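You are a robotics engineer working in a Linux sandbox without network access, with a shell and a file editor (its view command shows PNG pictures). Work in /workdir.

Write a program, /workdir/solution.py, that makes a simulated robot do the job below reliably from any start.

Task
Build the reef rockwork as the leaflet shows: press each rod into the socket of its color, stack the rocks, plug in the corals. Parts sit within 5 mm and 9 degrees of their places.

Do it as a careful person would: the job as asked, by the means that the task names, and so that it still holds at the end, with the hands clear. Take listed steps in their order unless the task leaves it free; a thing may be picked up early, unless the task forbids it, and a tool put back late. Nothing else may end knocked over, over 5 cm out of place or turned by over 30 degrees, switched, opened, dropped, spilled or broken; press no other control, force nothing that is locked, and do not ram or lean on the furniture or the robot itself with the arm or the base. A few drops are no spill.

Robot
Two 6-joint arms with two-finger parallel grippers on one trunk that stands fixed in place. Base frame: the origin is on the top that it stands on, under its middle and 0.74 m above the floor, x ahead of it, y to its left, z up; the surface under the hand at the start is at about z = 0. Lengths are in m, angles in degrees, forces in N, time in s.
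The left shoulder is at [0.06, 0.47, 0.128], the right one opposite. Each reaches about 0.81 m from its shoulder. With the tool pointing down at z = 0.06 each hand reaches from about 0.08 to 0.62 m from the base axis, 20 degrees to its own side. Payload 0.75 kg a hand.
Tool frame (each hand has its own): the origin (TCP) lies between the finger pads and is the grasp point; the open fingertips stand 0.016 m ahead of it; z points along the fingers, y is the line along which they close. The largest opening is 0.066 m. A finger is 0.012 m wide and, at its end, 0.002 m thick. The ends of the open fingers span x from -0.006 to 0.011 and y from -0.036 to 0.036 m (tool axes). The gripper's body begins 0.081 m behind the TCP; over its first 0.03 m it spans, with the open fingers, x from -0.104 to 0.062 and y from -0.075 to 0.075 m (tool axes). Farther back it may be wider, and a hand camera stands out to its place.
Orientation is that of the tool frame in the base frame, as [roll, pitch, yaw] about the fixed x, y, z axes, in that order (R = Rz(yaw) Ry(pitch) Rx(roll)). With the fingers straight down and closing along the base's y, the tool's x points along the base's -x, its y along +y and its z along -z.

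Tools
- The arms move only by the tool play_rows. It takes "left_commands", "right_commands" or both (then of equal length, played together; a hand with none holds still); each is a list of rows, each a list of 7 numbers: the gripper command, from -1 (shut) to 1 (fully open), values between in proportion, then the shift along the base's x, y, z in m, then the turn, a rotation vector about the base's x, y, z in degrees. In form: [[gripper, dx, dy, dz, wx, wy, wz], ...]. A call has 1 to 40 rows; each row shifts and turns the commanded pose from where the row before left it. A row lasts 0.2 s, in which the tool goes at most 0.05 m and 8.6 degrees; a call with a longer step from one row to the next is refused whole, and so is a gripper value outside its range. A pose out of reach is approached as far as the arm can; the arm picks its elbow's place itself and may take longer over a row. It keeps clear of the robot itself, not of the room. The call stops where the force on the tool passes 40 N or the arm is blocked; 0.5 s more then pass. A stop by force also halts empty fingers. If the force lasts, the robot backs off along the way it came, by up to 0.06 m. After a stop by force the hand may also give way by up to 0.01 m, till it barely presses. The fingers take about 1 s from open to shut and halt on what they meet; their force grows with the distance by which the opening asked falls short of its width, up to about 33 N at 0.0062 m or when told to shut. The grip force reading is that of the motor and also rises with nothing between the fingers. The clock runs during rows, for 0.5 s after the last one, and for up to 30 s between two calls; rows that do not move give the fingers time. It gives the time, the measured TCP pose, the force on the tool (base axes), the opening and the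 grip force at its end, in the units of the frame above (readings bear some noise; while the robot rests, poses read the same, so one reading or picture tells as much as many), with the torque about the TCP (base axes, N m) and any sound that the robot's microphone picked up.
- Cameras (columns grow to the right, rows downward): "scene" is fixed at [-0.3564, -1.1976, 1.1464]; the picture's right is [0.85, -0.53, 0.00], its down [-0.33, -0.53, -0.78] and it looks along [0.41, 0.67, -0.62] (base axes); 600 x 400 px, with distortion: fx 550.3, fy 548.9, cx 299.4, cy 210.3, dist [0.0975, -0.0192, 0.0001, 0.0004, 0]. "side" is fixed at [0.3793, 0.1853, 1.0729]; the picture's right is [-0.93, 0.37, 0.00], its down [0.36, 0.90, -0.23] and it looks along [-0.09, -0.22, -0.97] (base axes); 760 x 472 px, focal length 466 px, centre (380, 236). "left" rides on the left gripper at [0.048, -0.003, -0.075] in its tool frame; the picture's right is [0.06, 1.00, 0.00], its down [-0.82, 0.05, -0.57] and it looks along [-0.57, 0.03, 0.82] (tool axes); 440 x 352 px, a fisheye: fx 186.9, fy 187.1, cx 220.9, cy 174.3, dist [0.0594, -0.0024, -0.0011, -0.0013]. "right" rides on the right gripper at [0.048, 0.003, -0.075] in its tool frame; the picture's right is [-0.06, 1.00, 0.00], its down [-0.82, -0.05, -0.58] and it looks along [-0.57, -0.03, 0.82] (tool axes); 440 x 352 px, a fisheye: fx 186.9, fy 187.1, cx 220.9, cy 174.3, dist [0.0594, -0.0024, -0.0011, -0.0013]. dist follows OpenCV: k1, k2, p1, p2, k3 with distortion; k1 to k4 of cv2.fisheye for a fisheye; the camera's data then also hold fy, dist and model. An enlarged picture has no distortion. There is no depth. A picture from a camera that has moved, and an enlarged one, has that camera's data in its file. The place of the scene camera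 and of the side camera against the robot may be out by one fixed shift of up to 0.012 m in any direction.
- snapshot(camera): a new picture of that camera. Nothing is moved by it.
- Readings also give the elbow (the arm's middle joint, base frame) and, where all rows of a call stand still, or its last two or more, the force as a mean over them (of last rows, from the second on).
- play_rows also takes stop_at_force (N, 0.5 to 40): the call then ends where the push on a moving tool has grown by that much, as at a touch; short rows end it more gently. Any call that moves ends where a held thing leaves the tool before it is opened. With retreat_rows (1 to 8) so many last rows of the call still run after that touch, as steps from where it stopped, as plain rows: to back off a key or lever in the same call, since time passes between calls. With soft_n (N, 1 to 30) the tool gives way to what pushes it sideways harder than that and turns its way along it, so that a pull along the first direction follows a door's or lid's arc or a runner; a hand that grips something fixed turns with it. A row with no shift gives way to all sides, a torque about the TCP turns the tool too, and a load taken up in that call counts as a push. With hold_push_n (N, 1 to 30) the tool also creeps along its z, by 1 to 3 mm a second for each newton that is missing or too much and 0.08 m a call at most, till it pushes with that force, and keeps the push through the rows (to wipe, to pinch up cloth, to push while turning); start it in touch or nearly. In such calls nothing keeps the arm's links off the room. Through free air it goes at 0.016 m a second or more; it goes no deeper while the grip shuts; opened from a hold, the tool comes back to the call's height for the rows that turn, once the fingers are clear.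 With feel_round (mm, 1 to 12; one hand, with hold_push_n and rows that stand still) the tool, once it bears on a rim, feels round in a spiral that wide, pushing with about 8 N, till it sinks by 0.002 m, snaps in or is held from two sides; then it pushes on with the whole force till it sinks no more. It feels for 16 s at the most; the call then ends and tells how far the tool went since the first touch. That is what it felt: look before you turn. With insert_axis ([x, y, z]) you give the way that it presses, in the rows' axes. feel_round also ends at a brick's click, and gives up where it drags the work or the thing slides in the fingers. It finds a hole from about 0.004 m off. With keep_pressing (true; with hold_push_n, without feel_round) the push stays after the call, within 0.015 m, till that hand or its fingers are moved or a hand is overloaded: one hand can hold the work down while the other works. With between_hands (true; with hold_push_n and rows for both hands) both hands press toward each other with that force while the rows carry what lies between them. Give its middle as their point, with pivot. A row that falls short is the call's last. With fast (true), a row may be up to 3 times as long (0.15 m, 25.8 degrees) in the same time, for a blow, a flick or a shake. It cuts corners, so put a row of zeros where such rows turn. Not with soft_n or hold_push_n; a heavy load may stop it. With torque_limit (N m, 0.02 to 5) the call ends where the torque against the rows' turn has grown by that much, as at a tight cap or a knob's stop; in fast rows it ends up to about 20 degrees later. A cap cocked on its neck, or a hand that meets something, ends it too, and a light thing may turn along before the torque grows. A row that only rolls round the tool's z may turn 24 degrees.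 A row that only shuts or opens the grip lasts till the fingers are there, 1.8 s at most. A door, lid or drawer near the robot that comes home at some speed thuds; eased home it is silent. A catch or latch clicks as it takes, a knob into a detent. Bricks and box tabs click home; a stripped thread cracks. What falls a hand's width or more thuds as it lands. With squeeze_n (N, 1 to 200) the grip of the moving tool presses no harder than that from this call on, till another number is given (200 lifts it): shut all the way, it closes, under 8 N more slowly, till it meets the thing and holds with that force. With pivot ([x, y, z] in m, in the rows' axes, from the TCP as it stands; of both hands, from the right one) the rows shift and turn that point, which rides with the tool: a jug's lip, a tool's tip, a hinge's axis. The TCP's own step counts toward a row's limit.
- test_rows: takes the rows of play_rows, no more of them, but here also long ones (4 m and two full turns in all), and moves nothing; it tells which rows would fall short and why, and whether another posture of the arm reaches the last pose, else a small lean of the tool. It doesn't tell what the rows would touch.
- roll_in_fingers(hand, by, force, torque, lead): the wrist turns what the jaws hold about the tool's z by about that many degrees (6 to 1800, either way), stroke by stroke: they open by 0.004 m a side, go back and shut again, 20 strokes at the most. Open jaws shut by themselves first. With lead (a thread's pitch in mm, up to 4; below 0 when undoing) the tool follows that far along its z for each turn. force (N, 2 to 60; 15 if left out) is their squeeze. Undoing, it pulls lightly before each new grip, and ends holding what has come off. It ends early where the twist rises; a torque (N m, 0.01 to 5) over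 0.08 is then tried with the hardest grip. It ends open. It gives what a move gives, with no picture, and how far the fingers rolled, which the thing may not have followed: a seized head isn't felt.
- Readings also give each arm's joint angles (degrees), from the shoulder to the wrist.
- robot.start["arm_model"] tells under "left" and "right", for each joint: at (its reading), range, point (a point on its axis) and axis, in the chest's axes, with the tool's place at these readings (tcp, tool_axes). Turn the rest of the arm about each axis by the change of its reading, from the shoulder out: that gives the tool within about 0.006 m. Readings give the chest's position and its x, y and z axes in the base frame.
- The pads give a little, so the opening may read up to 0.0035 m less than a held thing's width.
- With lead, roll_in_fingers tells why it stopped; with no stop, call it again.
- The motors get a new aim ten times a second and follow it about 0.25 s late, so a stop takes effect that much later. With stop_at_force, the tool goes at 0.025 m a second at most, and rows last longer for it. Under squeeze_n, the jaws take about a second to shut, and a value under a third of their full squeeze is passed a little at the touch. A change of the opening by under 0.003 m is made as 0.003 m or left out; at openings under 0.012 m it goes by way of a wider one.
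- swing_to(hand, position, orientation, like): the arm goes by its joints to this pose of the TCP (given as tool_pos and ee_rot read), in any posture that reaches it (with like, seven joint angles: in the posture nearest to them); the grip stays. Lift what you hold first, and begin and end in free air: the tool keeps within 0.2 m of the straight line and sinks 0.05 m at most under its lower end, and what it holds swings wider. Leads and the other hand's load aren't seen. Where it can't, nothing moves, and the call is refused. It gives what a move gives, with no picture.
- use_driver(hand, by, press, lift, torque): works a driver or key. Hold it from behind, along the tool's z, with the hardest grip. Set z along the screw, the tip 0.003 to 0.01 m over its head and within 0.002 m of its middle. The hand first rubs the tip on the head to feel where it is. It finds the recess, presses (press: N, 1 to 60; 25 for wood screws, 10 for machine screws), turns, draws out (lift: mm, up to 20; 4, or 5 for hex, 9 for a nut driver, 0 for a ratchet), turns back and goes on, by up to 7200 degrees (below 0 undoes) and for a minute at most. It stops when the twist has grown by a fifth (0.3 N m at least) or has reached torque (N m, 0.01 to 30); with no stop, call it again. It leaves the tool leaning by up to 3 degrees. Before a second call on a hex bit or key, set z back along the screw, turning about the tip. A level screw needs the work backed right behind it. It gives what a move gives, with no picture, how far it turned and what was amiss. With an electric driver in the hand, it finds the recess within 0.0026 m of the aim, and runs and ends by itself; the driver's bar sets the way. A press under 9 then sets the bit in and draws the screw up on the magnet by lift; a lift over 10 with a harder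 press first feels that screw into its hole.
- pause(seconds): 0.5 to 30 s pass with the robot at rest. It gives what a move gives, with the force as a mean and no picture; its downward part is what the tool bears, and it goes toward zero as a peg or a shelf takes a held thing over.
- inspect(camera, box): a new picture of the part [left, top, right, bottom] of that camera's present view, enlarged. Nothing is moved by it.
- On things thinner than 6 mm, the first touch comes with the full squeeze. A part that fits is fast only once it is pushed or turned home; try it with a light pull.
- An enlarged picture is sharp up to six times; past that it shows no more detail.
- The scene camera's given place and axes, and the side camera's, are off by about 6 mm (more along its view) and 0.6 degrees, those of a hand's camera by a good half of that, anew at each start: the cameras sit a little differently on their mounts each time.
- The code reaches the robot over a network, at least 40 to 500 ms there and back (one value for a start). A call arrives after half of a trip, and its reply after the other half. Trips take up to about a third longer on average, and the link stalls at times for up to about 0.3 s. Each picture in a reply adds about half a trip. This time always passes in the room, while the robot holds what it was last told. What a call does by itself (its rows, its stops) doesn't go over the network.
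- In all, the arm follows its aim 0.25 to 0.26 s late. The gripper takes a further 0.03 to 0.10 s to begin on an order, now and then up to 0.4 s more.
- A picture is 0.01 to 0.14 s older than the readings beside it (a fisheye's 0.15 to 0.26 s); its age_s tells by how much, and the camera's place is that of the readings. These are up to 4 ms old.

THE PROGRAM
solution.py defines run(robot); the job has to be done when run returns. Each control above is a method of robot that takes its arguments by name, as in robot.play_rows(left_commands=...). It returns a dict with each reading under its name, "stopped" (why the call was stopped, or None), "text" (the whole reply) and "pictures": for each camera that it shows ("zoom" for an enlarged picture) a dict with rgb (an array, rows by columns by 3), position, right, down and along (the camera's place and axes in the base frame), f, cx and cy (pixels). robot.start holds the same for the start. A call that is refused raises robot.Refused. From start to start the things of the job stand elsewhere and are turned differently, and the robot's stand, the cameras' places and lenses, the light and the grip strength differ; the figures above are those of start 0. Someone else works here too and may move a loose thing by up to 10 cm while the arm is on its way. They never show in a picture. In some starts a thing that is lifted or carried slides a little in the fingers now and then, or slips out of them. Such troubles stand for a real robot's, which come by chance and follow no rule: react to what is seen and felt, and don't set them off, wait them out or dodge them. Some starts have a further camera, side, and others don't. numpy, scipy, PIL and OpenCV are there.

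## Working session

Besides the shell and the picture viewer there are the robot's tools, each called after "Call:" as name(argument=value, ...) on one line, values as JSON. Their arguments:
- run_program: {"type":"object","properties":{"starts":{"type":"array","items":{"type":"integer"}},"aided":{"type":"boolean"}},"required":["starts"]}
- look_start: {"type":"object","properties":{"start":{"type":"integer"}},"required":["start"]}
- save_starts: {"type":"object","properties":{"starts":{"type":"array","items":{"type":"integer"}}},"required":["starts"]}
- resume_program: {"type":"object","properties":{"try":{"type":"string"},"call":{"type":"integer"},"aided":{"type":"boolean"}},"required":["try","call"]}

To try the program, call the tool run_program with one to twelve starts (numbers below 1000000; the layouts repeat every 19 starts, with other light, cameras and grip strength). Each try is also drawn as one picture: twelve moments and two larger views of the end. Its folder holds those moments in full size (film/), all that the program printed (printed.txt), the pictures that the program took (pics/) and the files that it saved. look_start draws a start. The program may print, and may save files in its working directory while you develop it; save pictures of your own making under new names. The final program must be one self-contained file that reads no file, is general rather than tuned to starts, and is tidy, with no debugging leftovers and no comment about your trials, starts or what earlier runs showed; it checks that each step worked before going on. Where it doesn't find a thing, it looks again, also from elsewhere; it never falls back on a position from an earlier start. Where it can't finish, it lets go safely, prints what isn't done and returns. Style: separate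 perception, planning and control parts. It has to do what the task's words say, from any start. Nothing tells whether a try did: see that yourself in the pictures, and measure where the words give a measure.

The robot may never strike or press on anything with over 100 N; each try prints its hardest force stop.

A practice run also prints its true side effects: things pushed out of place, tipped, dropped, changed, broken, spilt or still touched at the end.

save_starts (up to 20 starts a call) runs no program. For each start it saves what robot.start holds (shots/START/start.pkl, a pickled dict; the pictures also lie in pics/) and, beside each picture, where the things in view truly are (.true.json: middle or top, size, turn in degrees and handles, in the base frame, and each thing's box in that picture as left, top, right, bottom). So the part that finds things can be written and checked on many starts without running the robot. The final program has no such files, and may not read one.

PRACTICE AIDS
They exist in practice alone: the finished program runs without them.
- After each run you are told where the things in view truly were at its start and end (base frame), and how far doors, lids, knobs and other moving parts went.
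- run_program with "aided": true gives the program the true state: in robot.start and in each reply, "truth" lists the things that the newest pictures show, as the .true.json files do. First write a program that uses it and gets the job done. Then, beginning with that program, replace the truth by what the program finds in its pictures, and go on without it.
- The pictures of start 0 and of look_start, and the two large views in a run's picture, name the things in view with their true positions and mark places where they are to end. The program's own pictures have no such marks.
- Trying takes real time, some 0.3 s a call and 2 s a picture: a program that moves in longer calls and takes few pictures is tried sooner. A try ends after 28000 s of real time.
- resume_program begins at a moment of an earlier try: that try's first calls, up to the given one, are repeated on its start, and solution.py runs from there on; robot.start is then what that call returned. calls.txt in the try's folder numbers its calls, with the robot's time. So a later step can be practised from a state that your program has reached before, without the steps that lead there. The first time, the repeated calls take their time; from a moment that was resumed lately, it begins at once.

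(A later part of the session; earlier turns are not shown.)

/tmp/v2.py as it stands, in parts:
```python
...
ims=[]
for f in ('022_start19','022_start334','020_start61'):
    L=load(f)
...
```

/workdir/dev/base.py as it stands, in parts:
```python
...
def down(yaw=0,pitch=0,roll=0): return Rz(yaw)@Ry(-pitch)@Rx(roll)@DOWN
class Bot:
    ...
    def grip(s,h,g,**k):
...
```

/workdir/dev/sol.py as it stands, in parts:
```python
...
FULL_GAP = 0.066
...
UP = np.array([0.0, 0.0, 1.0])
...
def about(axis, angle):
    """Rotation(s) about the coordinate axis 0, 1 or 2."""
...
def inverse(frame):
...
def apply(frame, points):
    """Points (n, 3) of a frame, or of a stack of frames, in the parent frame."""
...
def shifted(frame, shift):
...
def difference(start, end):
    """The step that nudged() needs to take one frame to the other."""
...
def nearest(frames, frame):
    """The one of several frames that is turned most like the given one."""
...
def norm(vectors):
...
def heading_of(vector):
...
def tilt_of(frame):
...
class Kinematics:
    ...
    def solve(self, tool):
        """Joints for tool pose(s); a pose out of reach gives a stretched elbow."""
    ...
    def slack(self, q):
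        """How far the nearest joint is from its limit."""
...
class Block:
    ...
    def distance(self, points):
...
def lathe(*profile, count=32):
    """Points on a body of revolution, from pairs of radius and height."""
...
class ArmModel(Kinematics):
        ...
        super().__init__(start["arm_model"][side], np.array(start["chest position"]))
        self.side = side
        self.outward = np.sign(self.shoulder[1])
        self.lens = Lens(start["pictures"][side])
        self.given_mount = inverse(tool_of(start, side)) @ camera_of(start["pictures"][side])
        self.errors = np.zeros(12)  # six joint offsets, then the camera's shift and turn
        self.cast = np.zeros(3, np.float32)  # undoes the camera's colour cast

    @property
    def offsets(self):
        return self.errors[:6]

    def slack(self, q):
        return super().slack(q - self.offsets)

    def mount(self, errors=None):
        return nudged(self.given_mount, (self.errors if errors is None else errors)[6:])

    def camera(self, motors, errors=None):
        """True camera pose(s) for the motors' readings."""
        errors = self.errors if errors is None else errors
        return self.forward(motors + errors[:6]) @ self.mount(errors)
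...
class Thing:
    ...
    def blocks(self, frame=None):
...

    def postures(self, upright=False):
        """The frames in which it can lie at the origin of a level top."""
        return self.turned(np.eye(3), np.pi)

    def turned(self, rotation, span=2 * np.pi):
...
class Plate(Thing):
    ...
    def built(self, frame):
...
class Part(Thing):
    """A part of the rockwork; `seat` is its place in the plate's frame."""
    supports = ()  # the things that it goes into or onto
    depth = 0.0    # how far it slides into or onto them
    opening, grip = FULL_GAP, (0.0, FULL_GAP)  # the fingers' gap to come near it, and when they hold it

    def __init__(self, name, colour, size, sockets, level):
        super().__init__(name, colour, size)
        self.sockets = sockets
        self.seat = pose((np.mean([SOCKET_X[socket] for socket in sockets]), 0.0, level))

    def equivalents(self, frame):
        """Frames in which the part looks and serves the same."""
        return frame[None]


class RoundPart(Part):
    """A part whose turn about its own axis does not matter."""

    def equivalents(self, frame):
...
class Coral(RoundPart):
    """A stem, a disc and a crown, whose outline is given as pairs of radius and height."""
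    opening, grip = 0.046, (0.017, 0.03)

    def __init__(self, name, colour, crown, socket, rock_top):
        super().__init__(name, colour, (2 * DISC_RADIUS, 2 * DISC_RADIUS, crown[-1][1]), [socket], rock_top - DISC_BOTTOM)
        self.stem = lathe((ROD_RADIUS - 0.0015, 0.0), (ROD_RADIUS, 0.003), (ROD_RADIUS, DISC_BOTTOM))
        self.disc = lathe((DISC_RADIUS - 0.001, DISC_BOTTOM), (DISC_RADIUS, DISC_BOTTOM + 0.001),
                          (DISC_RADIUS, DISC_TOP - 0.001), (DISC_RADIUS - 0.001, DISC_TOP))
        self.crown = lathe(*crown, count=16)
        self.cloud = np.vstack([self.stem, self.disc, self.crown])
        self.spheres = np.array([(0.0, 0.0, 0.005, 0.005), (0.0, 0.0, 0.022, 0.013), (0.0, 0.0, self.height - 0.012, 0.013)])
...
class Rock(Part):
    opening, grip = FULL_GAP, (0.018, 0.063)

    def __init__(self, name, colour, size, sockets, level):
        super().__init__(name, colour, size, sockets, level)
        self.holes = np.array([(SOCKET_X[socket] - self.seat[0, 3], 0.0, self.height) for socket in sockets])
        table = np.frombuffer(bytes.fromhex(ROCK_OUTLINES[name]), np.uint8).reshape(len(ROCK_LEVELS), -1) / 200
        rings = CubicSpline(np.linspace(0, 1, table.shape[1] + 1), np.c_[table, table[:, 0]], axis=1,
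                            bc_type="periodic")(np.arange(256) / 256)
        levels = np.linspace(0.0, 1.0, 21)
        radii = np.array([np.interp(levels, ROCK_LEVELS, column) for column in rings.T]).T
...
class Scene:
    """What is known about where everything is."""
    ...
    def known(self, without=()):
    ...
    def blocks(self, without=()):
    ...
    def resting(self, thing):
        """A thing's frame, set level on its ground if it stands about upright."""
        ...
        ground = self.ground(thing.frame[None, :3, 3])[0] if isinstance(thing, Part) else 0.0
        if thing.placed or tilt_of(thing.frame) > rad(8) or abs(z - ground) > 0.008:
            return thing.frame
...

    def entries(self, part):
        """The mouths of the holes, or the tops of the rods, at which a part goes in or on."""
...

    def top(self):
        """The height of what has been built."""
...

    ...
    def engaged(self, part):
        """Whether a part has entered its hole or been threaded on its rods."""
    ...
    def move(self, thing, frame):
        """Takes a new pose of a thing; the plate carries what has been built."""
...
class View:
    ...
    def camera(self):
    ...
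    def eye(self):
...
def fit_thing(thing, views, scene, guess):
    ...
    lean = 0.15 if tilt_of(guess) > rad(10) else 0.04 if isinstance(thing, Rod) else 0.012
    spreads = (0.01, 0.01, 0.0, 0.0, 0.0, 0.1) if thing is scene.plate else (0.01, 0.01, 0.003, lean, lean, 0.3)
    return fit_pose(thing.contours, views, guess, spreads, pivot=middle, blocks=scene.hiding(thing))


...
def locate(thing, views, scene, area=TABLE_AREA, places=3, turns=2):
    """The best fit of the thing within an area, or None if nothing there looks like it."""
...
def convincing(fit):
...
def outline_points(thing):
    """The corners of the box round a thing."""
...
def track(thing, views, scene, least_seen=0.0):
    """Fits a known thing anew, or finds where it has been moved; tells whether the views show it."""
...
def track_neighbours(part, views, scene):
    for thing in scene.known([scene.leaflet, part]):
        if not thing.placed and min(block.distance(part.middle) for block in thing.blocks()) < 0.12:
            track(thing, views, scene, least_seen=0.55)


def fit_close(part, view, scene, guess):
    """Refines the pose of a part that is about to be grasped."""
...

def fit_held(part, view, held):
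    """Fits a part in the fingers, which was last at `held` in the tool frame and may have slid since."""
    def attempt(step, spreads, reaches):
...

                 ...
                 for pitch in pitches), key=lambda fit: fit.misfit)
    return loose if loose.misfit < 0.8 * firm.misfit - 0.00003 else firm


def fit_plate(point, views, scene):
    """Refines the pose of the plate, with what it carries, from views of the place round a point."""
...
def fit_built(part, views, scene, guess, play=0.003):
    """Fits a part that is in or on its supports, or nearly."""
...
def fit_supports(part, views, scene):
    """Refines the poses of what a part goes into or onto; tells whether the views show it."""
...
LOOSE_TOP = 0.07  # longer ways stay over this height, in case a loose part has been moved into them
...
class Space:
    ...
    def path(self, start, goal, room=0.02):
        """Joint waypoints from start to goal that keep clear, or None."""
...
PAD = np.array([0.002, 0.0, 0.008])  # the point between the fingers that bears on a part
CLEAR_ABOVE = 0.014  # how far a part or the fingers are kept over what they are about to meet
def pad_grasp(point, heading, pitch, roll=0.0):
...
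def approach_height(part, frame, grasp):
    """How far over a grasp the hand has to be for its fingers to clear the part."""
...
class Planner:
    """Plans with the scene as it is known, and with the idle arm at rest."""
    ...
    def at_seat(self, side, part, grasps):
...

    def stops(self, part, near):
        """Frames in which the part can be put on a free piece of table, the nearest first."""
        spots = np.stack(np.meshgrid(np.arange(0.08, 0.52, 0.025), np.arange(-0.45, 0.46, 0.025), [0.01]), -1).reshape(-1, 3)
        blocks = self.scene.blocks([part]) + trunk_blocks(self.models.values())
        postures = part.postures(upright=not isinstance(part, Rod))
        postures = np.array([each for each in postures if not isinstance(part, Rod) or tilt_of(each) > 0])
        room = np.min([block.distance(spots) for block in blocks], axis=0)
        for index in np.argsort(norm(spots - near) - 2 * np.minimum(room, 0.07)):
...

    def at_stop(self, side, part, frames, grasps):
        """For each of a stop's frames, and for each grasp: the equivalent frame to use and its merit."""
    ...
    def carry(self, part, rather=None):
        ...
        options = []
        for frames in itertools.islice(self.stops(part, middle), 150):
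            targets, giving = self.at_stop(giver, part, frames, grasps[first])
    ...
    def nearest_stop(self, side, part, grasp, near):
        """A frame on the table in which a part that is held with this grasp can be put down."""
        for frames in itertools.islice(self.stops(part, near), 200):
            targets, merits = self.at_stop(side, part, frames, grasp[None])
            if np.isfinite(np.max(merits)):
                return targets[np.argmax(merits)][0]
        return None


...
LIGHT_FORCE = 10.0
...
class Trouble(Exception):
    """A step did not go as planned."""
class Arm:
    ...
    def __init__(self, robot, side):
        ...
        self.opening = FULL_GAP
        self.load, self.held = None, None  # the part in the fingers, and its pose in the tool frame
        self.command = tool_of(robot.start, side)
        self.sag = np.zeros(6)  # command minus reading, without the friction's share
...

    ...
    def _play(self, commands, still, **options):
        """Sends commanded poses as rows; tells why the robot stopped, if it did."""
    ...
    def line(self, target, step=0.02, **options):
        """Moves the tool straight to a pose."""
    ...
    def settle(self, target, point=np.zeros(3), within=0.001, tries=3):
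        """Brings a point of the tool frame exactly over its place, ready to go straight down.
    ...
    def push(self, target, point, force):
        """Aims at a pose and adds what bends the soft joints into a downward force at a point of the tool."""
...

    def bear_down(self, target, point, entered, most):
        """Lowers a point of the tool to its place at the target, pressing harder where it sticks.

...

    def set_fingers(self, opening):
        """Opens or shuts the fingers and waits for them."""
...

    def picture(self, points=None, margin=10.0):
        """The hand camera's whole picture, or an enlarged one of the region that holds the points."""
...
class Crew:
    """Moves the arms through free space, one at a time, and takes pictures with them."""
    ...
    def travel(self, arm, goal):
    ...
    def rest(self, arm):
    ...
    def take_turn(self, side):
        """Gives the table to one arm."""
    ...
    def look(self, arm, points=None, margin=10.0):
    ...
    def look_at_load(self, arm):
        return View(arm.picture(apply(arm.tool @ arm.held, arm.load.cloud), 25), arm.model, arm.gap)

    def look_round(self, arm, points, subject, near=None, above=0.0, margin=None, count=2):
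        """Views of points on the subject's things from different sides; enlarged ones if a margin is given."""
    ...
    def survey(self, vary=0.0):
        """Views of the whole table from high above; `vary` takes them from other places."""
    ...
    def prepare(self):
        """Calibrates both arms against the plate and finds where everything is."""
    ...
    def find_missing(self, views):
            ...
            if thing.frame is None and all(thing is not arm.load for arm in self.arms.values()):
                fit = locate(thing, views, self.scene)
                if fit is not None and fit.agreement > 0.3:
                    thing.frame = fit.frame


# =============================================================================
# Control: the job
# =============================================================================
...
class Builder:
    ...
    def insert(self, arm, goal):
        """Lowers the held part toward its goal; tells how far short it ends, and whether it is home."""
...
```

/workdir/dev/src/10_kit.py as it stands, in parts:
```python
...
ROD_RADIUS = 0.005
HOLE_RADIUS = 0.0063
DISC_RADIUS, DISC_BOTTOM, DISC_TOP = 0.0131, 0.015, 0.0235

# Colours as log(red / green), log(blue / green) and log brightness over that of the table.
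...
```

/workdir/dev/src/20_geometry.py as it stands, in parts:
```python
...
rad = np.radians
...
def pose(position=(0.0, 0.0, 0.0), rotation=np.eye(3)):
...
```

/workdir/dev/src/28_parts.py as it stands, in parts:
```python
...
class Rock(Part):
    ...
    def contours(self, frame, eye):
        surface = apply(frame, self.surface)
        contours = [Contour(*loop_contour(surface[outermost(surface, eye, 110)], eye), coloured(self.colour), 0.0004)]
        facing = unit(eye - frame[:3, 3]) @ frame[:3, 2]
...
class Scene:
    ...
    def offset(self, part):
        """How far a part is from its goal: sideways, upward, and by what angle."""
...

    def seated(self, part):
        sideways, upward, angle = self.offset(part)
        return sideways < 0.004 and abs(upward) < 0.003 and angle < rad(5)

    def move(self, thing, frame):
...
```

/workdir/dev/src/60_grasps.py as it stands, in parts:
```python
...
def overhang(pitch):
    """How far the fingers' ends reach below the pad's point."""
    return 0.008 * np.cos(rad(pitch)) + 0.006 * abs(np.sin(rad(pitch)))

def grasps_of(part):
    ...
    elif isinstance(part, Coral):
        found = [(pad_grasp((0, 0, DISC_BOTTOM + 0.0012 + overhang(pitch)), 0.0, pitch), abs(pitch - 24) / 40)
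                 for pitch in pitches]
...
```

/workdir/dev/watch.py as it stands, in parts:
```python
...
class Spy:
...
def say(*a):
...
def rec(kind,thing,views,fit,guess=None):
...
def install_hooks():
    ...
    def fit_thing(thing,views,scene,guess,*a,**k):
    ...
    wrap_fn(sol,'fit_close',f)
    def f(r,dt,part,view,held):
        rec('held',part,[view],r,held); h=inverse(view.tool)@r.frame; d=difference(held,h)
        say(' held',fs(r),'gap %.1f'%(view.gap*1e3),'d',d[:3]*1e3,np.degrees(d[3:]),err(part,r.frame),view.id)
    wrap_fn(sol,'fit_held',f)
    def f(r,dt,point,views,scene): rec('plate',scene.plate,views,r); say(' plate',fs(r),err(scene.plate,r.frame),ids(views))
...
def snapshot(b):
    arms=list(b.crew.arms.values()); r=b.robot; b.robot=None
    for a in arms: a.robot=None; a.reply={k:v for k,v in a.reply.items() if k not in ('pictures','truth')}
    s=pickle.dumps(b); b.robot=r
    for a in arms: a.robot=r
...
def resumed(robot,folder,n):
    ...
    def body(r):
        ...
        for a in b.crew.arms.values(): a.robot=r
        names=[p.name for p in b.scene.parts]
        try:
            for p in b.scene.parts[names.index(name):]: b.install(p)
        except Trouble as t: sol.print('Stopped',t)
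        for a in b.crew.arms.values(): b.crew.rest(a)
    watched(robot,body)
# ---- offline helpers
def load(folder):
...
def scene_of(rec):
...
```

View /tmp/a.png

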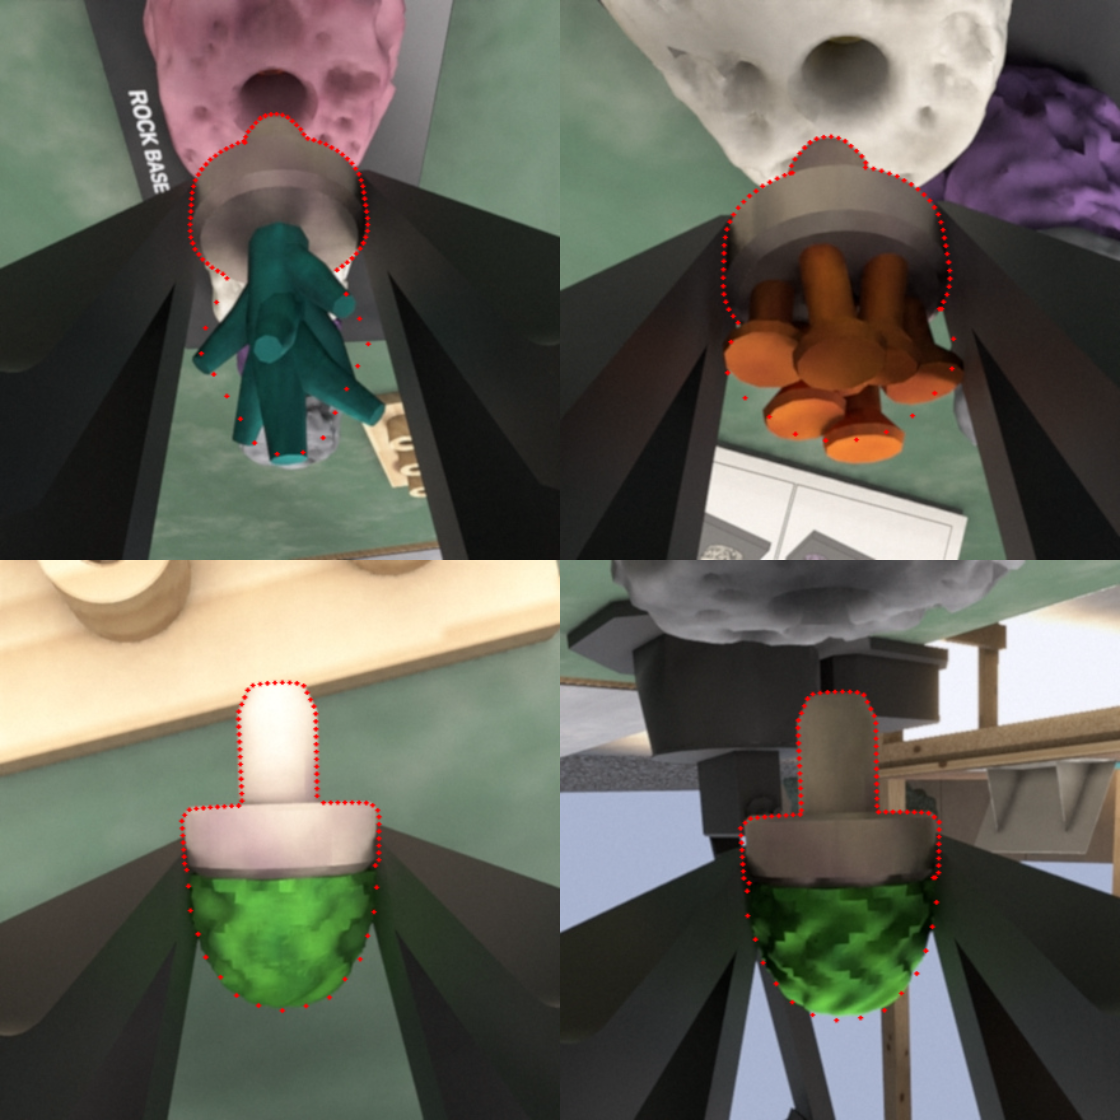

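```bash
cd /workdir && sed -i "s/,'020_start61'//" /tmp/v2.py && python3 /tmp/v2.py; ls runs/021_start334
```

```text
022_start19 left [-0.3  0.1  0.1  0.7 -1.1  2.9] [ 4.5 -0.4 -4.4] [0.  0.5 0. ]
022_start19 right [ 0.5  0.3 -0.4 -1.4 -0.5  5.2] [ 1.5 -2.   0.5] [-0. -0.  0.]
022_start334 left [ 1.4  0.5  0.2 -1.4  2.4 -3.3] [ 2.5  2.1 -3. ] [ 0.  -0.1 -0. ]
022_start334 right [-0.3  0.   0.1  2.3 -0.4  1.8] [ 2.2  1.4 -6.2] [-0.2 -0.4 -0. ]
calls.txt
film
film.png
log.pkl
pics
printed.txt
solution.py
trace.txt
```

View /tmp/a.png

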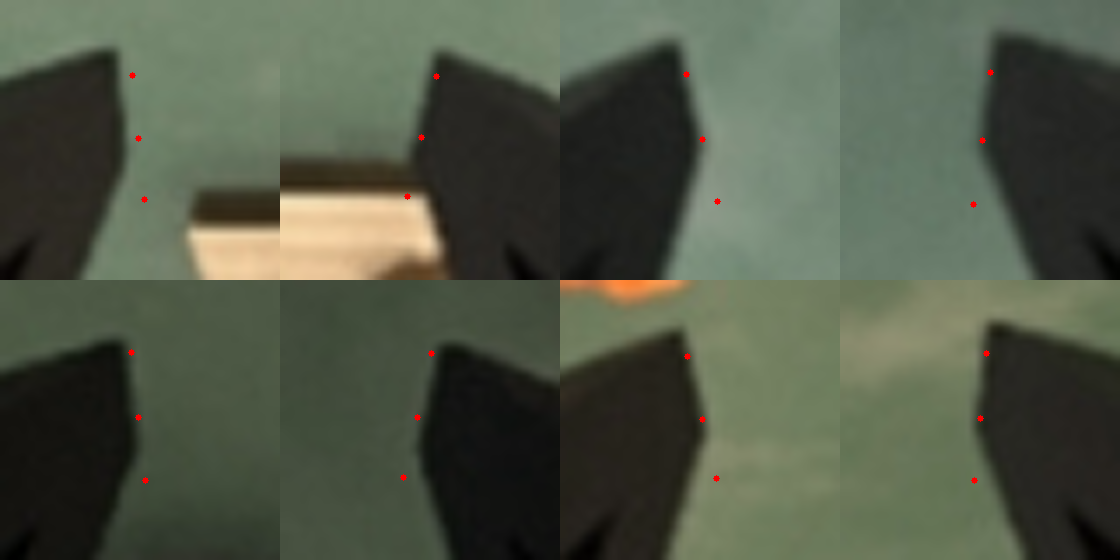

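```bash
cd /workdir
cat > /tmp/t1.py <<'E'
import sys; sys.path.insert(0,'/workdir/dev')
from watch import *
for sink in (0,0.001,0.002):
  res={}
  for f in ('022_start19','022_start334'):
    L=load(f)
    for r in L['fits']:
        if r['kind'] in('built','track') and 'rock' in r['name'] and r['n']<500+200*(f=='022_start19') and r['fit'].seen>.9 and r['fit'].agreement>.7:
            sc,t=scene_of(r); t.surface=t.surface-sink*UP
            V=L['V'][r['views']]
            fit=fit_built(t,V,sc,r['fit'].frame) if r['kind']=='built' else fit_thing(t,V,sc,sc.resting(t))
            e=(apply(fit.frame,UP*t.height/2)-r['truth'][t.name]['centre'])*1e3
            res.setdefault((r['kind']),[]).append((e[2],fit.agreement,fit.misfit*1e3))
  for k,v in res.items(): print(sink,k,np.round(np.mean(v,0),3).tolist(),np.round(np.std(v,0),2).tolist(),np.array(v)[:,0])
E
python3 /tmp/t1.py
```

```text
0 track [-2.163, 0.934, 0.413] [0.91, 0.05, 0.09] [-1.9 -1.9 -2.2 -1.2 -0.9 -1.5 -4.  -1.7 -2.2 -3.4 -3. ]
0 built [-1.554, 0.875, 0.416] [0.38, 0.09, 0.12] [-1.5 -1.1 -1.6 -2.  -2.5 -1.3 -1.9 -1.6 -1.6 -1.5 -1.5 -0.9 -1.3 -1.5]
0.001 track [-1.367, 0.929, 0.424] [0.9, 0.05, 0.08] [-1.1 -1.1 -1.4 -0.4 -0.1 -0.7 -3.2 -0.9 -1.5 -2.6 -2.2]
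0.001 built [-0.727, 0.872, 0.429] [0.4, 0.09, 0.13] [-0.7 -0.2 -0.6 -1.4 -1.6 -0.4 -1.1 -0.9 -0.7 -0.7 -0.6 -0.3 -0.4 -0.7]
0.002 track [-0.506, 0.921, 0.46] [0.9, 0.05, 0.08] [-0.4 -0.2 -0.5  0.3  0.9  0.2 -2.4 -0.  -0.6 -1.6 -1.3]
0.002 built [0.158, 0.865, 0.449] [0.45, 0.1, 0.14] [ 0.   0.7  0.4 -0.6 -0.8  0.6 -0.2 -0.2  0.3  0.2  0.4  0.6  0.6  0.1]
```

```bash
cd /workdir && python3 - <<'E'
import re
def sub(path,old,new,count=1):
    s=open(path).read(); assert old in s,(path,old); open(path,'w').write(s.replace(old,new,count))
P='dev/src/28_parts.py'
sub(P,'''        surface = apply(frame, self.surface)
        contours =''','''        frame = frame @ pose(-ROCK_BEVEL * UP)
        surface = apply(frame, self.surface)
        contours =''')
sub('dev/src/10_kit.py','HOLE_RADIUS = 0.0063\n','HOLE_RADIUS = 0.0063\nROCK_BEVEL = 0.0015  # a rock\'s edges show this much lower than its faces\n')
sub(P,'''    def seated(self, part):
        sideways, upward, angle = self.offset(part)
        return sideways < 0.004 and abs(upward) < 0.003 and angle < rad(5)
''','''    def seated(self, part):
        sideways, upward, angle = self.offset(part)
        return sideways < 0.0045 and -0.004 < upward < 0.0025 and angle < rad(5)
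''')
G='dev/src/60_grasps.py'
sub(G,"return 0.008 * np.cos(rad(pitch)) + 0.006 * abs(np.sin(rad(pitch)))","return 0.008 * np.cos(rad(pitch)) + (0.0075 if pitch > 0 else -0.005) * np.sin(rad(pitch))")
sub(G,"DISC_BOTTOM + 0.0012 + overhang(pitch)","DISC_BOTTOM + 0.0017 + overhang(pitch)")
E
grep -n "overhang" dev/src/*.py; cat dev/src/20_geometry.py | sed -n 1,100p
```

```text
dev/src/60_grasps.py:14:def overhang(pitch):
dev/src/60_grasps.py:25:        found += [(pad_grasp((-np.sign(pitch) * (overhang(90 - abs(pitch)) - 0.004), 0, part.height - 0.026), 0.0, pitch),
dev/src/60_grasps.py:28:        found = [(pad_grasp((0, 0, DISC_BOTTOM + 0.0017 + overhang(pitch)), 0.0, pitch), abs(pitch - 24) / 40)
# =============================================================================
# Geometry: poses are 4x4 matrices, angles are radians
# =============================================================================

UP = np.array([0.0, 0.0, 1.0])
DOWN = np.diag([-1.0, 1.0, -1.0])
rad = np.radians


def turn(vector):
    return Rotation.from_rotvec(vector).as_matrix()


def turn_vector(matrix):
    return Rotation.from_matrix(matrix).as_rotvec()


def about(axis, angle):
    """Rotation(s) about the coordinate axis 0, 1 or 2."""
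    return turn(np.multiply.outer(angle, np.eye(3)[axis]))


def pose(position=(0.0, 0.0, 0.0), rotation=np.eye(3)):
    shape = np.broadcast_shapes(np.shape(position)[:-1], np.shape(rotation)[:-2])
    result = np.zeros(shape + (4, 4))
    result[..., :3, :3] = rotation
    result[..., :3, 3] = position
    result[..., 3, 3] = 1.0
    return result


def flat_pose(x, y, yaw, z=0.0):
    return pose((x, y, z), about(2, yaw))


def inverse(frame):
    return np.linalg.inv(frame)


def apply(frame, points):
    """Points (n, 3) of a frame, or of a stack of frames, in the parent frame."""
    points = np.asarray(points, float)
    if points.ndim == 1:
        return frame[..., :3, :3] @ points + frame[..., :3, 3]
    return points @ np.swapaxes(frame[..., :3, :3], -1, -2) + frame[..., None, :3, 3]


def shifted(frame, shift):
    result = frame.copy()
    result[..., :3, 3] += shift
    return result


def nudged(frame, step, pivot=None):
    """The frame shifted by step[:3] and turned by step[3:] about a point of the parent frame."""
    pivot = frame[:3, 3] if pivot is None else pivot
    rotation = turn(step[3:6])
    return pose(pivot + step[:3] + rotation @ (frame[:3, 3] - pivot), rotation @ frame[:3, :3])


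def difference(start, end):
    """The step that nudged() needs to take one frame to the other."""
    return np.r_[end[:3, 3] - start[:3, 3], turn_vector(end[:3, :3] @ start[:3, :3].T)]


def nearest(frames, frame):
    """The one of several frames that is turned most like the given one."""
    return frames[np.argmax(np.einsum("nij,ij->n", frames[:, :3, :3], frame[:3, :3]))]


def norm(vectors):
    return np.linalg.norm(vectors, axis=-1)


def unit(vectors):
    return vectors / (norm(vectors)[..., None] + 1e-12)


def wrap(angle):
    return (angle + np.pi) % (2 * np.pi) - np.pi


def heading_of(vector):
    return np.arctan2(vector[..., 1], vector[..., 0])


def tilt_of(frame):
    return np.arccos(np.clip(frame[..., 2, 2], -1.0, 1.0))


def circle(radius, z=0.0, count=48):
    angles = np.arange(count) * 2 * np.pi / count
    return np.c_[radius * np.cos(angles), radius * np.sin(angles), np.full(count, z)]


def hand_rotation(heading, pitch=0.0, roll=0.0):
    """Fingers down, the camera looking along the heading; pitch tips the fingers that way too."""
    return about(2, heading) @ about(1, -np.asarray(pitch)) @ about(0, roll) @ DOWN
```

```bash
cd /workdir && python3 - <<'E'
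def sub(path,old,new,count=1):
    s=open(path).read(); assert old in s,(path,old); open(path,'w').write(s.replace(old,new,count))
G='dev/src/60_grasps.py'
sub(G,'''        found += [(pad_grasp((-np.sign(pitch) * (overhang(90 - abs(pitch)) - 0.004), 0, part.height - 0.026), 0.0, pitch),
                   2 + abs(pitch - 18) / 40) for pitch in pitches if abs(pitch) > 30]
''','''        found += [(pad_grasp((way * (0.004 - overhang(pitch - 90 * way)), 0, part.height - 0.026), 0.0, pitch),
                   2 + abs(pitch - 18) / 40) for way in (-1, 1) for pitch in pitches if way * pitch > 30]
''')
sub(G,'''        postures = part.postures(upright=not isinstance(part, Rod))
        postures = np.array([each for each in postures if not isinstance(part, Rod) or tilt_of(each) > 0])
        room''','''        room''')
sub(G,'''    def stops(self, part, near):
        """Frames in which the part can be put on a free piece of table, the nearest first."""
''','''    def stops(self, part, postures, near):
        """Frames in which the part can be put on a free piece of table, the nearest first."""
''')
sub(G,"itertools.islice(self.stops(part, middle), 150)","itertools.islice(self.stops(part, part.steady_postures(), middle), 150)")
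sub(G,'''        for frames in itertools.islice(self.stops(part, near), 200):
            targets, merits = self.at_stop(side, part, frames, grasp[None])
            if np.isfinite(np.max(merits)):
                return targets[np.argmax(merits)][0]
        return None''','''        for postures in (part.steady_postures(), np.array(part.postures())):
            for frames in itertools.islice(self.stops(part, postures, near), 60):
                targets, merits = self.at_stop(side, part, frames, grasp[None])
                if np.isfinite(np.max(merits)):
                    return targets[np.argmax(merits)][0]
        return None''')
P='dev/src/28_parts.py'
sub(P,'''    def postures(self, upright=False):
        """The frames''','''    def postures(self):
        """The frames''')
sub(P,'''    def postures(self, upright=False):
        if self.frame is None:''','''    def postures(self):
        if self.frame is None:''')
sub(P,'''    def postures(self, upright=False):
        return [pose()] + ([] if upright else self.turned(about(1, np.pi / 2), np.pi))
''','''    def postures(self):
        return [pose(), *self.steady_postures()]

    def steady_postures(self):
        return np.array(self.turned(about(1, np.pi / 2), np.pi))
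''')
sub(P,'''    def postures(self, upright=False):
        return [pose()] + ([] if upright else self.turned(about(1, rad(95))) + self.turned(about(1, rad(55))))
''','''    def postures(self):
        return [pose()] + self.turned(about(1, rad(95))) + self.turned(about(1, rad(55)))
''')
sub(P,'''    def postures(self, upright=False):
        return [frame for roll in ((0,) if upright else (0, 90, 180, 270)) for frame in self.turned(about(0, rad(roll)))]
''','''    def postures(self):
        return [frame for roll in (0, 90, 180, 270) for frame in self.turned(about(0, rad(roll)))]

    def steady_postures(self):
        return np.array(self.turned(np.eye(3)))
''')
sub(P,'''        """Frames in which the part looks and serves the same."""
        return frame[None]
''','''        """Frames in which the part looks and serves the same."""
        return frame[None]

    def steady_postures(self):
        """The postures in which it is best put down."""
        return pose()[None]
''')
sub(P,'''    depth = 0.0    # how far it slides into or onto them
''','''    depth = 0.0    # how far it slides into or onto them
    lead_in = 0.005  # over this much of that way it may still sit on a rim
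    seating_force = 30.0
''')
sub(P,'''    opening, grip = 0.046, (0.017, 0.03)
''','''    opening, grip, lead_in = 0.046, (0.017, 0.03), 0.0017
''')
sub(P,'''    opening, grip = FULL_GAP, (0.018, 0.063)

    def __init__(self, name, colour, size, sockets, level):''','''    opening, grip, seating_force = FULL_GAP, (0.018, 0.063), 5.0

    def __init__(self, name, colour, size, sockets, level):''')
sub('dev/src/45_search.py','''    spreads = (0.01, 0.01, 0.0, 0.0, 0.0, 0.1) if thing is scene.plate else (0.01, 0.01, 0.003, lean, lean, 0.3)
''','''    spreads = (0.01, 0.01, 0.0, 0.0, 0.0, 0.1) if thing is scene.plate else (0.01, 0.01, 0.003, lean, lean, 0.3)
    spreads = (0.01, 0.01, 0.001, 0.0, 0.0, 0.3) if isinstance(thing, Holder) else spreads
''')
sub(P,"if thing.placed or tilt_of(thing.frame) > rad(8) or abs(z - ground) > 0.008:","if isinstance(thing, Part) and (thing.placed or tilt_of(thing.frame) > rad(8) or abs(z - ground) > 0.008):")

T='dev/src/47_track.py'
sub(T,'''    for thing in scene.known([scene.leaflet, part]):
        if not thing.placed and min(block.distance(part.middle) for block in thing.blocks()) < 0.12:
            track(thing, views, scene, least_seen=0.55)
''','''    plate = scene.plate.frame
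    for thing in scene.known([scene.leaflet, part]):
        if not thing.placed and min(block.distance(part.middle) for block in thing.blocks()) < 0.12:
            track(thing, views, scene, least_seen=0.55)
    if norm(difference(plate, scene.plate.frame)[:2]) < 0.006:  # it was measured better before
        scene.move(scene.plate, plate)
''')

A='dev/src/70_arm.py'
s=open(A).read()
a=s.index('    def bear_down'); b=s.index('    def set_fingers')
s=s[:a]+'''    def bear_down(self, target, point, most, firm=np.inf, stride=0.0):
        """Lowers a point of the tool to its place at the target, pressing harder where it sticks.

        Only under the height `firm` does it use more than a light force, or long strides.
        Tells whether something snapped, or took the whole force near the target.
        """
        def height():
            return apply(self.tool, point)[2] - apply(target, point)[2]

        force, home = 0.0, False
        while height() > -0.004 and not home:
            before = height()
            if force > (most if before < firm else min(most, LIGHT_FORCE)):
                home = before < 0.003
                break
            lead = 0.0015 if force else max(0.0035, min(before, stride) if before < firm else 0.0)
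            if self.push(shifted(target, (before - lead) * UP), point, force):
                break
            home = "snap" in str(self.reply.get("heard"))
            if before - height() < 0.0008:
                force += 5.0
            elif before - height() > 0.003:
                force = max(force - 5.0, 0.0)
        self.push(self.tool, point, 0.0)
        return home

'''+s[b:]
s=s.replace('''        self.load, self.held = None, None  # the part in the fingers, and its pose in the tool frame
''','''        self.load = None  # the part in the fingers
        self.grasped = self.held = None  # its pose in the tool frame: as it was taken, and as last seen
        self.target = None  # the frame to which it is being carried
''')
s=s.replace('''    def picture(self''','''    def wait(self):
        self._play([self.command], 4)

    def picture(self''')
s=s.replace('''    @property
    def friction(self):''','''    @property
    def load_frame(self):
        return self.tool @ self.held

    @property
    def friction(self):''')
open(A,'w').write(s)
sub('dev/src/75_crew.py',"apply(arm.tool @ arm.held, arm.load.cloud), 25)","apply(arm.load_frame, arm.load.cloud), 25)")
sub('dev/src/75_crew.py','''                fit = locate(thing, views, self.scene)
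                if fit is not None and fit.agreement > 0.3:
                    thing.frame = fit.frame
''','''                fit = locate(thing, views, self.scene)
                if not convincing(fit) and self.scene.ready(thing):
                    fallen_in = fit_built(thing, views, self.scene, self.scene.goal(thing))
                    fit = fallen_in if convincing(fallen_in) else fit
                if fit is not None and fit.agreement > 0.3:
                    thing.frame = fit.frame
''')
sub(P,'''    def top(self):''','''    def ready(self, thing):
        """Whether it is a part whose supports are in place."""
        return isinstance(thing, Part) and all(support is self.plate or support.placed for support in thing.supports)

    def top(self):''')
sub(T,'''def fit_held(part, view, held):
    """Fits a part in the fingers, which was last at `held` in the tool frame and may have slid since."""''','''def fit_held(part, view, held):
    """Fits a part that was taken at `held` in the tool frame; also tells whether it has slid from there."""''')
sub(T,'''    return loose if loose.misfit < 0.8 * firm.misfit - 0.00003 else firm
''','''    slid = loose.misfit < 0.8 * firm.misfit - 0.00003
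    return (loose if slid else firm), slid
''')
E
cat > dev/src/80_job.py <<'E'
# =============================================================================
# Control: the job
# =============================================================================

ENTERED = 0.005  # a part that has gone in so far stays there
SEARCH = ((0.0, 0.0), (0.0022, 0.0), (-0.0022, 0.0), (0.0, 0.002), (0.0, -0.002))  # along and across the camera's view
ATTEMPTS = 12


class Builder:
    """Puts in the parts one after the other, and checks each with the hand cameras."""

    def __init__(self, robot):
        self.robot = robot
        self.scene = Scene()
        self.crew = Crew(robot, self.scene)
        self.planner = Planner(self.scene, self.crew.models)
        self.failures = (Trouble, robot.Refused)
        self.undone = list(self.scene.parts)

    def build(self):
        self.crew.prepare()
        for _ in range(2):
            while self.undone:
                self.install(self.undone[0])
                self.undone.pop(0)
            self.review()

    def install(self, part):
        for attempt in range(1, ATTEMPTS + 1):
            try:
                if self.advance(part):
                    return
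            except self.failures as trouble:
                print(f"{part.name}: {trouble}")
                part.placed = False
                self.recover(let_go=attempt % 3 == 0)
        raise Trouble(f"the {part.name} could not be put in")

    def advance(self, part):
        """Does the next thing that a part needs; tells whether it now sits in its place."""
        for arm in self.crew.arms.values():
            if arm.load is part:
                return self.deliver(arm)
        side = None if part.placed else self.inspect(part)
        if part.placed and isinstance(part, Rock) and self.scene.seated(part):
            return True
        carry = self.planner.press(part) if part.placed and isinstance(part, Rod) else self.planner.carry(part, side)
        if carry is None:
            raise Trouble("no arm can take it")
        arm = self.crew.take_turn(carry.side)
        if part.placed:
            return self.press(arm, part, carry) if isinstance(part, Rod) else self.reseat(arm, part, carry)
        self.pick(arm, part, carry)
        if carry.final:
            return self.deliver(arm)
        self.set_down(arm, carry.target)
        return False

    def inspect(self, part):
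        """Takes a close look at a part and at what is near it; tells which arm did."""
        if part.frame is None:
            self.crew.find_missing(self.crew.survey(vary=1.0))
        if part.frame is None:
            raise Trouble("not found")
        carry = self.planner.carry(part)
        if carry is None:
            arm, near = self.crew.take_turn("left" if part.frame[1, 3] > 0 else "right"), None
        else:
            arm = self.crew.take_turn(carry.side)
            near = arm.model.solve(shifted(carry.source @ carry.grasp, 0.08 * UP))
        arm.set_fingers(FULL_GAP)
        views = self.crew.look_round(arm, outline_points(part), [part], near, above=LOOSE_TOP + 0.01)
        if not track(part, views, self.scene):
            part.frame = None
            raise Trouble("it is not where it was")
        track_neighbours(part, views, self.scene)
        part.placed = self.scene.engaged(part)
        return arm.side

    def grasp(self, arm, part, carry):
        """Closes the fingers on a part, after a last look from straight above it."""
        rise = approach_height(part, carry.source, carry.grasp)
        arm.set_fingers(part.opening)
        self.crew.travel(arm, arm.model.solve(shifted(carry.source @ carry.grasp, rise * UP)))
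        view = self.crew.look(arm, apply(carry.source, part.cloud), 15)
        fit = fit_close(part, view, self.scene, carry.source)
        if not convincing(fit):
            raise Trouble("it has moved")
        part.frame = nearest(part.equivalents(fit.frame), carry.source)
        tool = part.frame @ carry.grasp
        arm.settle(shifted(tool, rise * UP), PAD, within=0.0012)
        arm.line(tool, step=0.01, free=False)
        miss = apply(arm.tool, PAD) - apply(tool, PAD)
        if norm(miss) > 0.005:
            raise Trouble("the fingers met something")
        if abs(miss[2]) > 0.001:
            arm.line(shifted(tool, -miss[2] * UP), free=False)
        arm.set_fingers(0.0)
        if not part.grip[0] < arm.gap < part.grip[1]:
            raise Trouble("the fingers missed it")
        arm.held = arm.grasped = inverse(arm.tool) @ part.frame
        arm.held[1, 3] = inverse(carry.grasp)[1, 3]
        arm.load, arm.target = part, carry.target
        part.frame, part.placed = None, False
        return rise

    def pick(self, arm, part, carry):
        rise = self.grasp(arm, part, carry)
        self.lift(arm, max(rise, 0.045))
        self.measure_load(arm)

    def lift(self, arm, height):
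        """Goes straight up, as far as the arm can."""
        for share in (1.0, 0.75, 0.5, 0.25):
            target = shifted(arm.aimed, share * height * UP)
            if arm.model.slack(arm.model.solve(target)) > -rad(2.5):
                return arm.line(target, step=0.012, free=False)

    def measure_load(self, arm):
        """Looks where the part sits in the fingers; tells whether it has slid."""
        view = self.crew.look_at_load(arm)
        if arm.gap < arm.load.grip[0]:
            raise Trouble("it slipped out of the fingers")
        fit, slid = fit_held(arm.load, view, arm.grasped)
        arm.held = inverse(view.tool) @ fit.frame
        arm.grasped = arm.held if slid else arm.grasped
        return slid

    def deliver(self, arm):
        """Brings the held part to its place and lets go; tells whether it sits there."""
        part = arm.load
        self.sight_supports(arm, self.hover_pose(arm))
        self.crew.travel(arm, arm.model.solve(self.hover_pose(arm)))
        for offset in SEARCH:
            self.measure_load(arm)
            view = heading_of(apply(arm.tool, PAD) - arm.model.camera(arm.motors)[:3, 3])
            goal = shifted(self.seat_pose(arm), about(2, view) @ (*offset, 0.0))
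            arm.settle(shifted(goal @ inverse(arm.held), (part.depth + 0.004) * UP), arm.held[:3, 3])
            home = self.insert(arm, goal)
            height = arm.load_frame[2, 3] - goal[2, 3]
            if height < part.depth - ENTERED:
                self.release(arm, shifted(goal, max(height, 0.0) * UP), placed=True)
                return self.check(arm, part) and home
            self.lift(arm, part.depth + 0.01 - height)
        raise Trouble("it does not go in")

    def seat_pose(self, arm):
        """The held part's goal, turned as planned if the part's turn is free."""
        goal = nearest(arm.load.equivalents(self.scene.goal(arm.load)), arm.target)
        if arm.model.slack(arm.model.solve(goal @ inverse(arm.held))) < 0:
            goals, merit = self.planner.at_seat(arm.side, arm.load, inverse(arm.held)[None])
            if not np.isfinite(merit[0]):
                self.put_aside(arm)
                raise Trouble("its place is out of reach with this grip")
            goal = arm.target = goals[0]
        return goal

    def hover_pose(self, arm):
        return shifted(self.seat_pose(arm) @ inverse(arm.held), (arm.load.depth + CLEAR_ABOVE) * UP)

    def sight_supports(self, arm, hover):
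        """Measures what the held part is to go into or onto; follows the plate if that has been moved."""
        scene, part, near = self.scene, arm.load, arm.model.solve(hover)
        for attempt in range(3):
            points = np.vstack([entry + lathe((0.013, 0.0), (0.005, -0.012), count=4) for entry in scene.entries(part)])
            self.crew.take_turn(arm.side)
            views = self.crew.look_round(arm, points, part.supports, near, above=scene.top() + 0.012, margin=16)
            if fit_supports(part, views, scene):
                return
            track(scene.plate, self.crew.survey(vary=min(attempt, 1)), scene)
        raise Trouble("its place was not found")

    def insert(self, arm, goal):
        """Lowers the held part toward its goal; tells whether it was pressed home."""
        part, is_rock = arm.load, isinstance(arm.load, Rock)
        for _ in range(2):
            home = arm.bear_down(goal @ inverse(arm.held), arm.held[:3, 3], part.seating_force,
                                 part.depth - part.lead_in, 0.015 if is_rock else 0.0)
            home = home or is_rock and arm.load_frame[2, 3] < goal[2, 3] + 0.004
            if arm.gap < part.grip[0] or not home and not self.measure_load(arm) or home:
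                break
        if arm.gap < part.grip[0]:
            raise Trouble("it slipped out of the fingers")
        return home or is_rock

    def set_down(self, arm, frame):
        """Puts the held part on the table."""
        self.crew.travel(arm, arm.model.solve(shifted(frame @ inverse(arm.held), 0.05 * UP)))
        self.measure_load(arm)
        arm.line(shifted(frame @ inverse(arm.held), 0.012 * UP), step=0.012)
        self.lower_and_release(arm, frame)

    def lower_and_release(self, arm, frame):
        arm.bear_down(shifted(frame @ inverse(arm.held), -0.004 * UP), arm.held[:3, 3], 0.0, 0.02, 0.0)
        self.release(arm, arm.load_frame, placed=False)

    def put_aside(self, arm):
        """Puts the held part on the table nearby or, failing that, on whatever is under it."""
        stop = self.planner.nearest_stop(arm.side, arm.load, inverse(arm.held), arm.tool[:3, 3])
        if stop is not None:
            return self.set_down(arm, stop)
        self.lower_and_release(arm, shifted(arm.load_frame, -apply(arm.load_frame, arm.load.cloud)[:, 2].min() * UP))

    def release(self, arm, frame, placed):
        part, arm.load = arm.load, None
        part.frame, part.placed = frame, placed
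        arm.set_fingers(part.opening)
        self.lift(arm, approach_height(part, frame, inverse(arm.held)) + 0.01)

    def check(self, arm, part):
        """Looks whether a part that has just been put in sits in its place."""
        scene, points = self.scene, outline_points(part)
        views = [self.crew.look(arm, points, 25)] + self.crew.look_round(arm, points, [part], margin=25, count=1)
        part.placed = False
        fit = fit_built(part, views, scene, part.frame)
        if not convincing(fit):
            raise Trouble("it is not where it was put")
        part.frame = fit.frame
        if not scene.seated(part):
            fit_plate(part.middle, views, scene)
        part.placed = scene.engaged(part)
        if scene.seated(part) and isinstance(part, Rod):
            part.frame = scene.goal(part)
        return scene.seated(part)

    def reseat(self, arm, part, carry):
        """Takes a part that is in or on its supports again, and brings it home."""
        self.grasp(arm, part, carry)
        goal = self.seat_pose(arm)
        if isinstance(part, Rock):
            height = arm.load_frame[2, 3] - goal[2, 3]
            arm.line(shifted(goal @ inverse(arm.held), (height + 0.004) * UP), free=False)
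        home = self.insert(arm, goal)
        self.release(arm, shifted(goal, max(arm.load_frame[2, 3] - goal[2, 3], 0.0) * UP), placed=True)
        return self.check(arm, part) and home

    def press(self, arm, rod, carry):
        """Presses a rod home by its top, with the shut fingers."""
        top, tool = apply(inverse(carry.grasp), UP * rod.height), carry.source @ carry.grasp
        arm.set_fingers(0.0)
        self.crew.travel(arm, arm.model.solve(shifted(tool, 0.025 * UP)))
        arm.settle(shifted(tool, 0.005 * UP), top, within=0.0008, tries=5)
        home = arm.bear_down(shifted(tool, (rod.seat[2, 3] - rod.frame[2, 3]) * UP), top, rod.seating_force)
        self.lift(arm, 0.04)
        arm.set_fingers(rod.opening)
        rod.frame = self.scene.goal(rod)
        return self.check(arm, rod) and home

    def review(self):
        """Looks at the corals once more: they are only in their places if all that is under them is."""
        scene = self.scene
        corals = [part for part in scene.parts if isinstance(part, Coral)]
        arm = min(self.crew.arms.values(), key=lambda each: norm(each.tool[:3, 3] - scene.plate.middle))
        points = np.vstack([outline_points(coral) for coral in corals])
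        views = self.crew.look_round(arm, points, corals, above=scene.top() + 0.02, margin=12)
        for coral in corals:
            fit = fit_built(coral, views, scene, coral.frame)
            if fit.seen > 0.5 and not (convincing(fit) and norm(fit.frame[:3, 3] - coral.frame[:3, 3]) < 0.005):
                coral.placed = False
                self.undone.append(coral)

    def recover(self, let_go):
        """Brings the hands clear of the work, with nothing in them if `let_go` says so."""
        for arm in self.crew.arms.values():
            try:
                arm.wait()
                if arm.load is not None and arm.gap < arm.load.grip[0]:
                    arm.load = None
                if arm.load is None and arm.opening == 0.0:
                    arm.set_fingers(min(max(arm.gap + 0.02, 0.036), FULL_GAP))
                arm.aimed = arm.tool
                if arm.tool[2, 3] < 0.2:
                    self.lift(arm, 0.05)
                if arm.load is not None and let_go:
                    self.put_aside(arm)
            except self.failures as trouble:
                print(f"{arm.side} arm: {trouble}")

    def withdraw(self):
        for arm in sorted(self.crew.arms.values(), key=lambda each: each.tool[2, 3]):
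            try:
                self.crew.rest(arm)
            except self.failures as trouble:
                print(f"{arm.side} arm: {trouble}")


def run(robot):
    builder = Builder(robot)
    try:
        builder.build()
    except builder.failures as trouble:
        print(f"Stopped: {trouble}")
        builder.recover(let_go=True)
    builder.withdraw()
    names = ", ".join(part.name for part in builder.undone)
    print(f"Not done: {names}." if names else "The rockwork is built.")
E
python3 - <<'E'
def sub(path,old,new,count=1):
    s=open(path).read(); assert old in s,(path,old); open(path,'w').write(s.replace(old,new,count))
J='/workdir/dev/src/80_job.py'
sub(J,'''        for _ in range(2):
            home = arm.bear_down(goal @ inverse(arm.held), arm.held[:3, 3], part.seating_force,
                                 part.depth - part.lead_in, 0.015 if is_rock else 0.0)
            home = home or is_rock and arm.load_frame[2, 3] < goal[2, 3] + 0.004
            if arm.gap < part.grip[0] or not home and not self.measure_load(arm) or home:
                break
        if arm.gap < part.grip[0]:
            raise Trouble("it slipped out of the fingers")
        return home or is_rock
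''','''        for _ in range(2):
            home = arm.bear_down(goal @ inverse(arm.held), arm.held[:3, 3], part.seating_force,
                                 part.depth - part.lead_in, 0.015 if is_rock else 0.0)
            if home and arm.gap > part.grip[0] or not self.measure_load(arm):
                break
        return home or is_rock
''')
sub(J,'''        for _ in range(2):
            while self.undone:
                self.install(self.undone[0])
                self.undone.pop(0)
            self.review()
''','''        for _ in range(2):
            while self.undone:
                self.install(self.undone[0])
                self.undone.pop(0)
            self.review()
            if not self.undone:
                break
''')
W='/workdir/dev/watch.py'
sub(W,'''    def f(r,dt,part,view,held):
        rec(''','''    def f(r,dt,part,view,held):
        r,slid=r
        if slid: say(' SLID')
        rec(''')
sub(W,'''        names=[p.name for p in b.scene.parts]
        try:
            for p in b.scene.parts[names.index(name):]: b.install(p)
        except Trouble as t: sol.print('Stopped',t)
        for a in b.crew.arms.values(): b.crew.rest(a)
''','''        names=[p.name for p in b.scene.parts]
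        b.failures=(Trouble,r.Refused); b.undone=b.scene.parts[names.index(name):]; b.crew.prepare=lambda: None
        sol.Builder=lambda robot: b
        sol.run(r)
''')
sub(W,'''    arms=list(b.crew.arms.values()); r=b.robot; b.robot=None
''','''    arms=list(b.crew.arms.values()); r=b.robot; b.robot=None; fl=b.failures; b.failures=None; b.crew.__dict__.pop('prepare',None)
''')
sub(W,"s=pickle.dumps(b); b.robot=r","s=pickle.dumps(b); b.robot=r; b.failures=fl")
E
cd /workdir && python3 dev/build.py && python3 -m pyflakes dev/sol.py 2>/dev/null; cat dev/tplan.py | head -50
```

```text
from harness import *
import time,json,glob
def layout(n):
    s=pickle.load(open(f'/workdir/shots/{n}/start.pkl','rb')); T={}
    for f in glob.glob(f'/workdir/shots/{n}/pics/*.true.json'):
        j=json.load(open(f)); T.update({t['name']:t for t in (j if isinstance(j,list) else j['things'])})
    sc=Scene()
    for p in sc.parts:
        t=T[p.name]; p.frame=truth_frame(t)
        if t['tilt']>5:
            R=about(2,rad(t['yaw']+(0 if n else 0)))@about(1,rad(t['tilt'])); p.frame=pose(np.array(t['centre'])-R@UP*p.height/2,R)
    for h,k in zip(sc.holders+[sc.plate,sc.leaflet],('rod holder','frag holder','rock base plate','leaflet')):
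        if k in T: h.frame=truth_frame(T[k])
    return s,sc
if __name__=='__main__':
  for n in map(int,sys.argv[1:]):
    s,sc=layout(n); P=Planner(sc,[ArmModel(s,k) for k in ('left','right')]); out=[]; t0=time.time()
    for p in sc.parts:
        o=p.name[:3]
        for k in range(3):
            c=P.carry(p)
            if c is None: o+='!!NONE'; break
            pitch=np.degrees(np.arctan2(c.grasp[2,0],-c.grasp[2,2])); roll=np.degrees(np.arcsin(c.grasp[2,1]))
            cl=[P.space(c.side,p,[p]).clearance(P.models[c.side].solve(c.source@c.grasp))[0]]
            o+=':%s%d%s'%(c.side[0].upper(),round(pitch),'r' if abs(roll)>1 else '')+('(%.0f)'%(cl[0]*1e3) if cl[0]<.005 else ''); p.frame=c.target
            if c.final: break
            o+='[%.2f,%.2f]'%tuple(c.target[:2,3])
        p.frame=sc.goal(p); p.placed=True; out.append(o)
    print(n,round(time.time()-t0),' '.join(out),flush=True)
```

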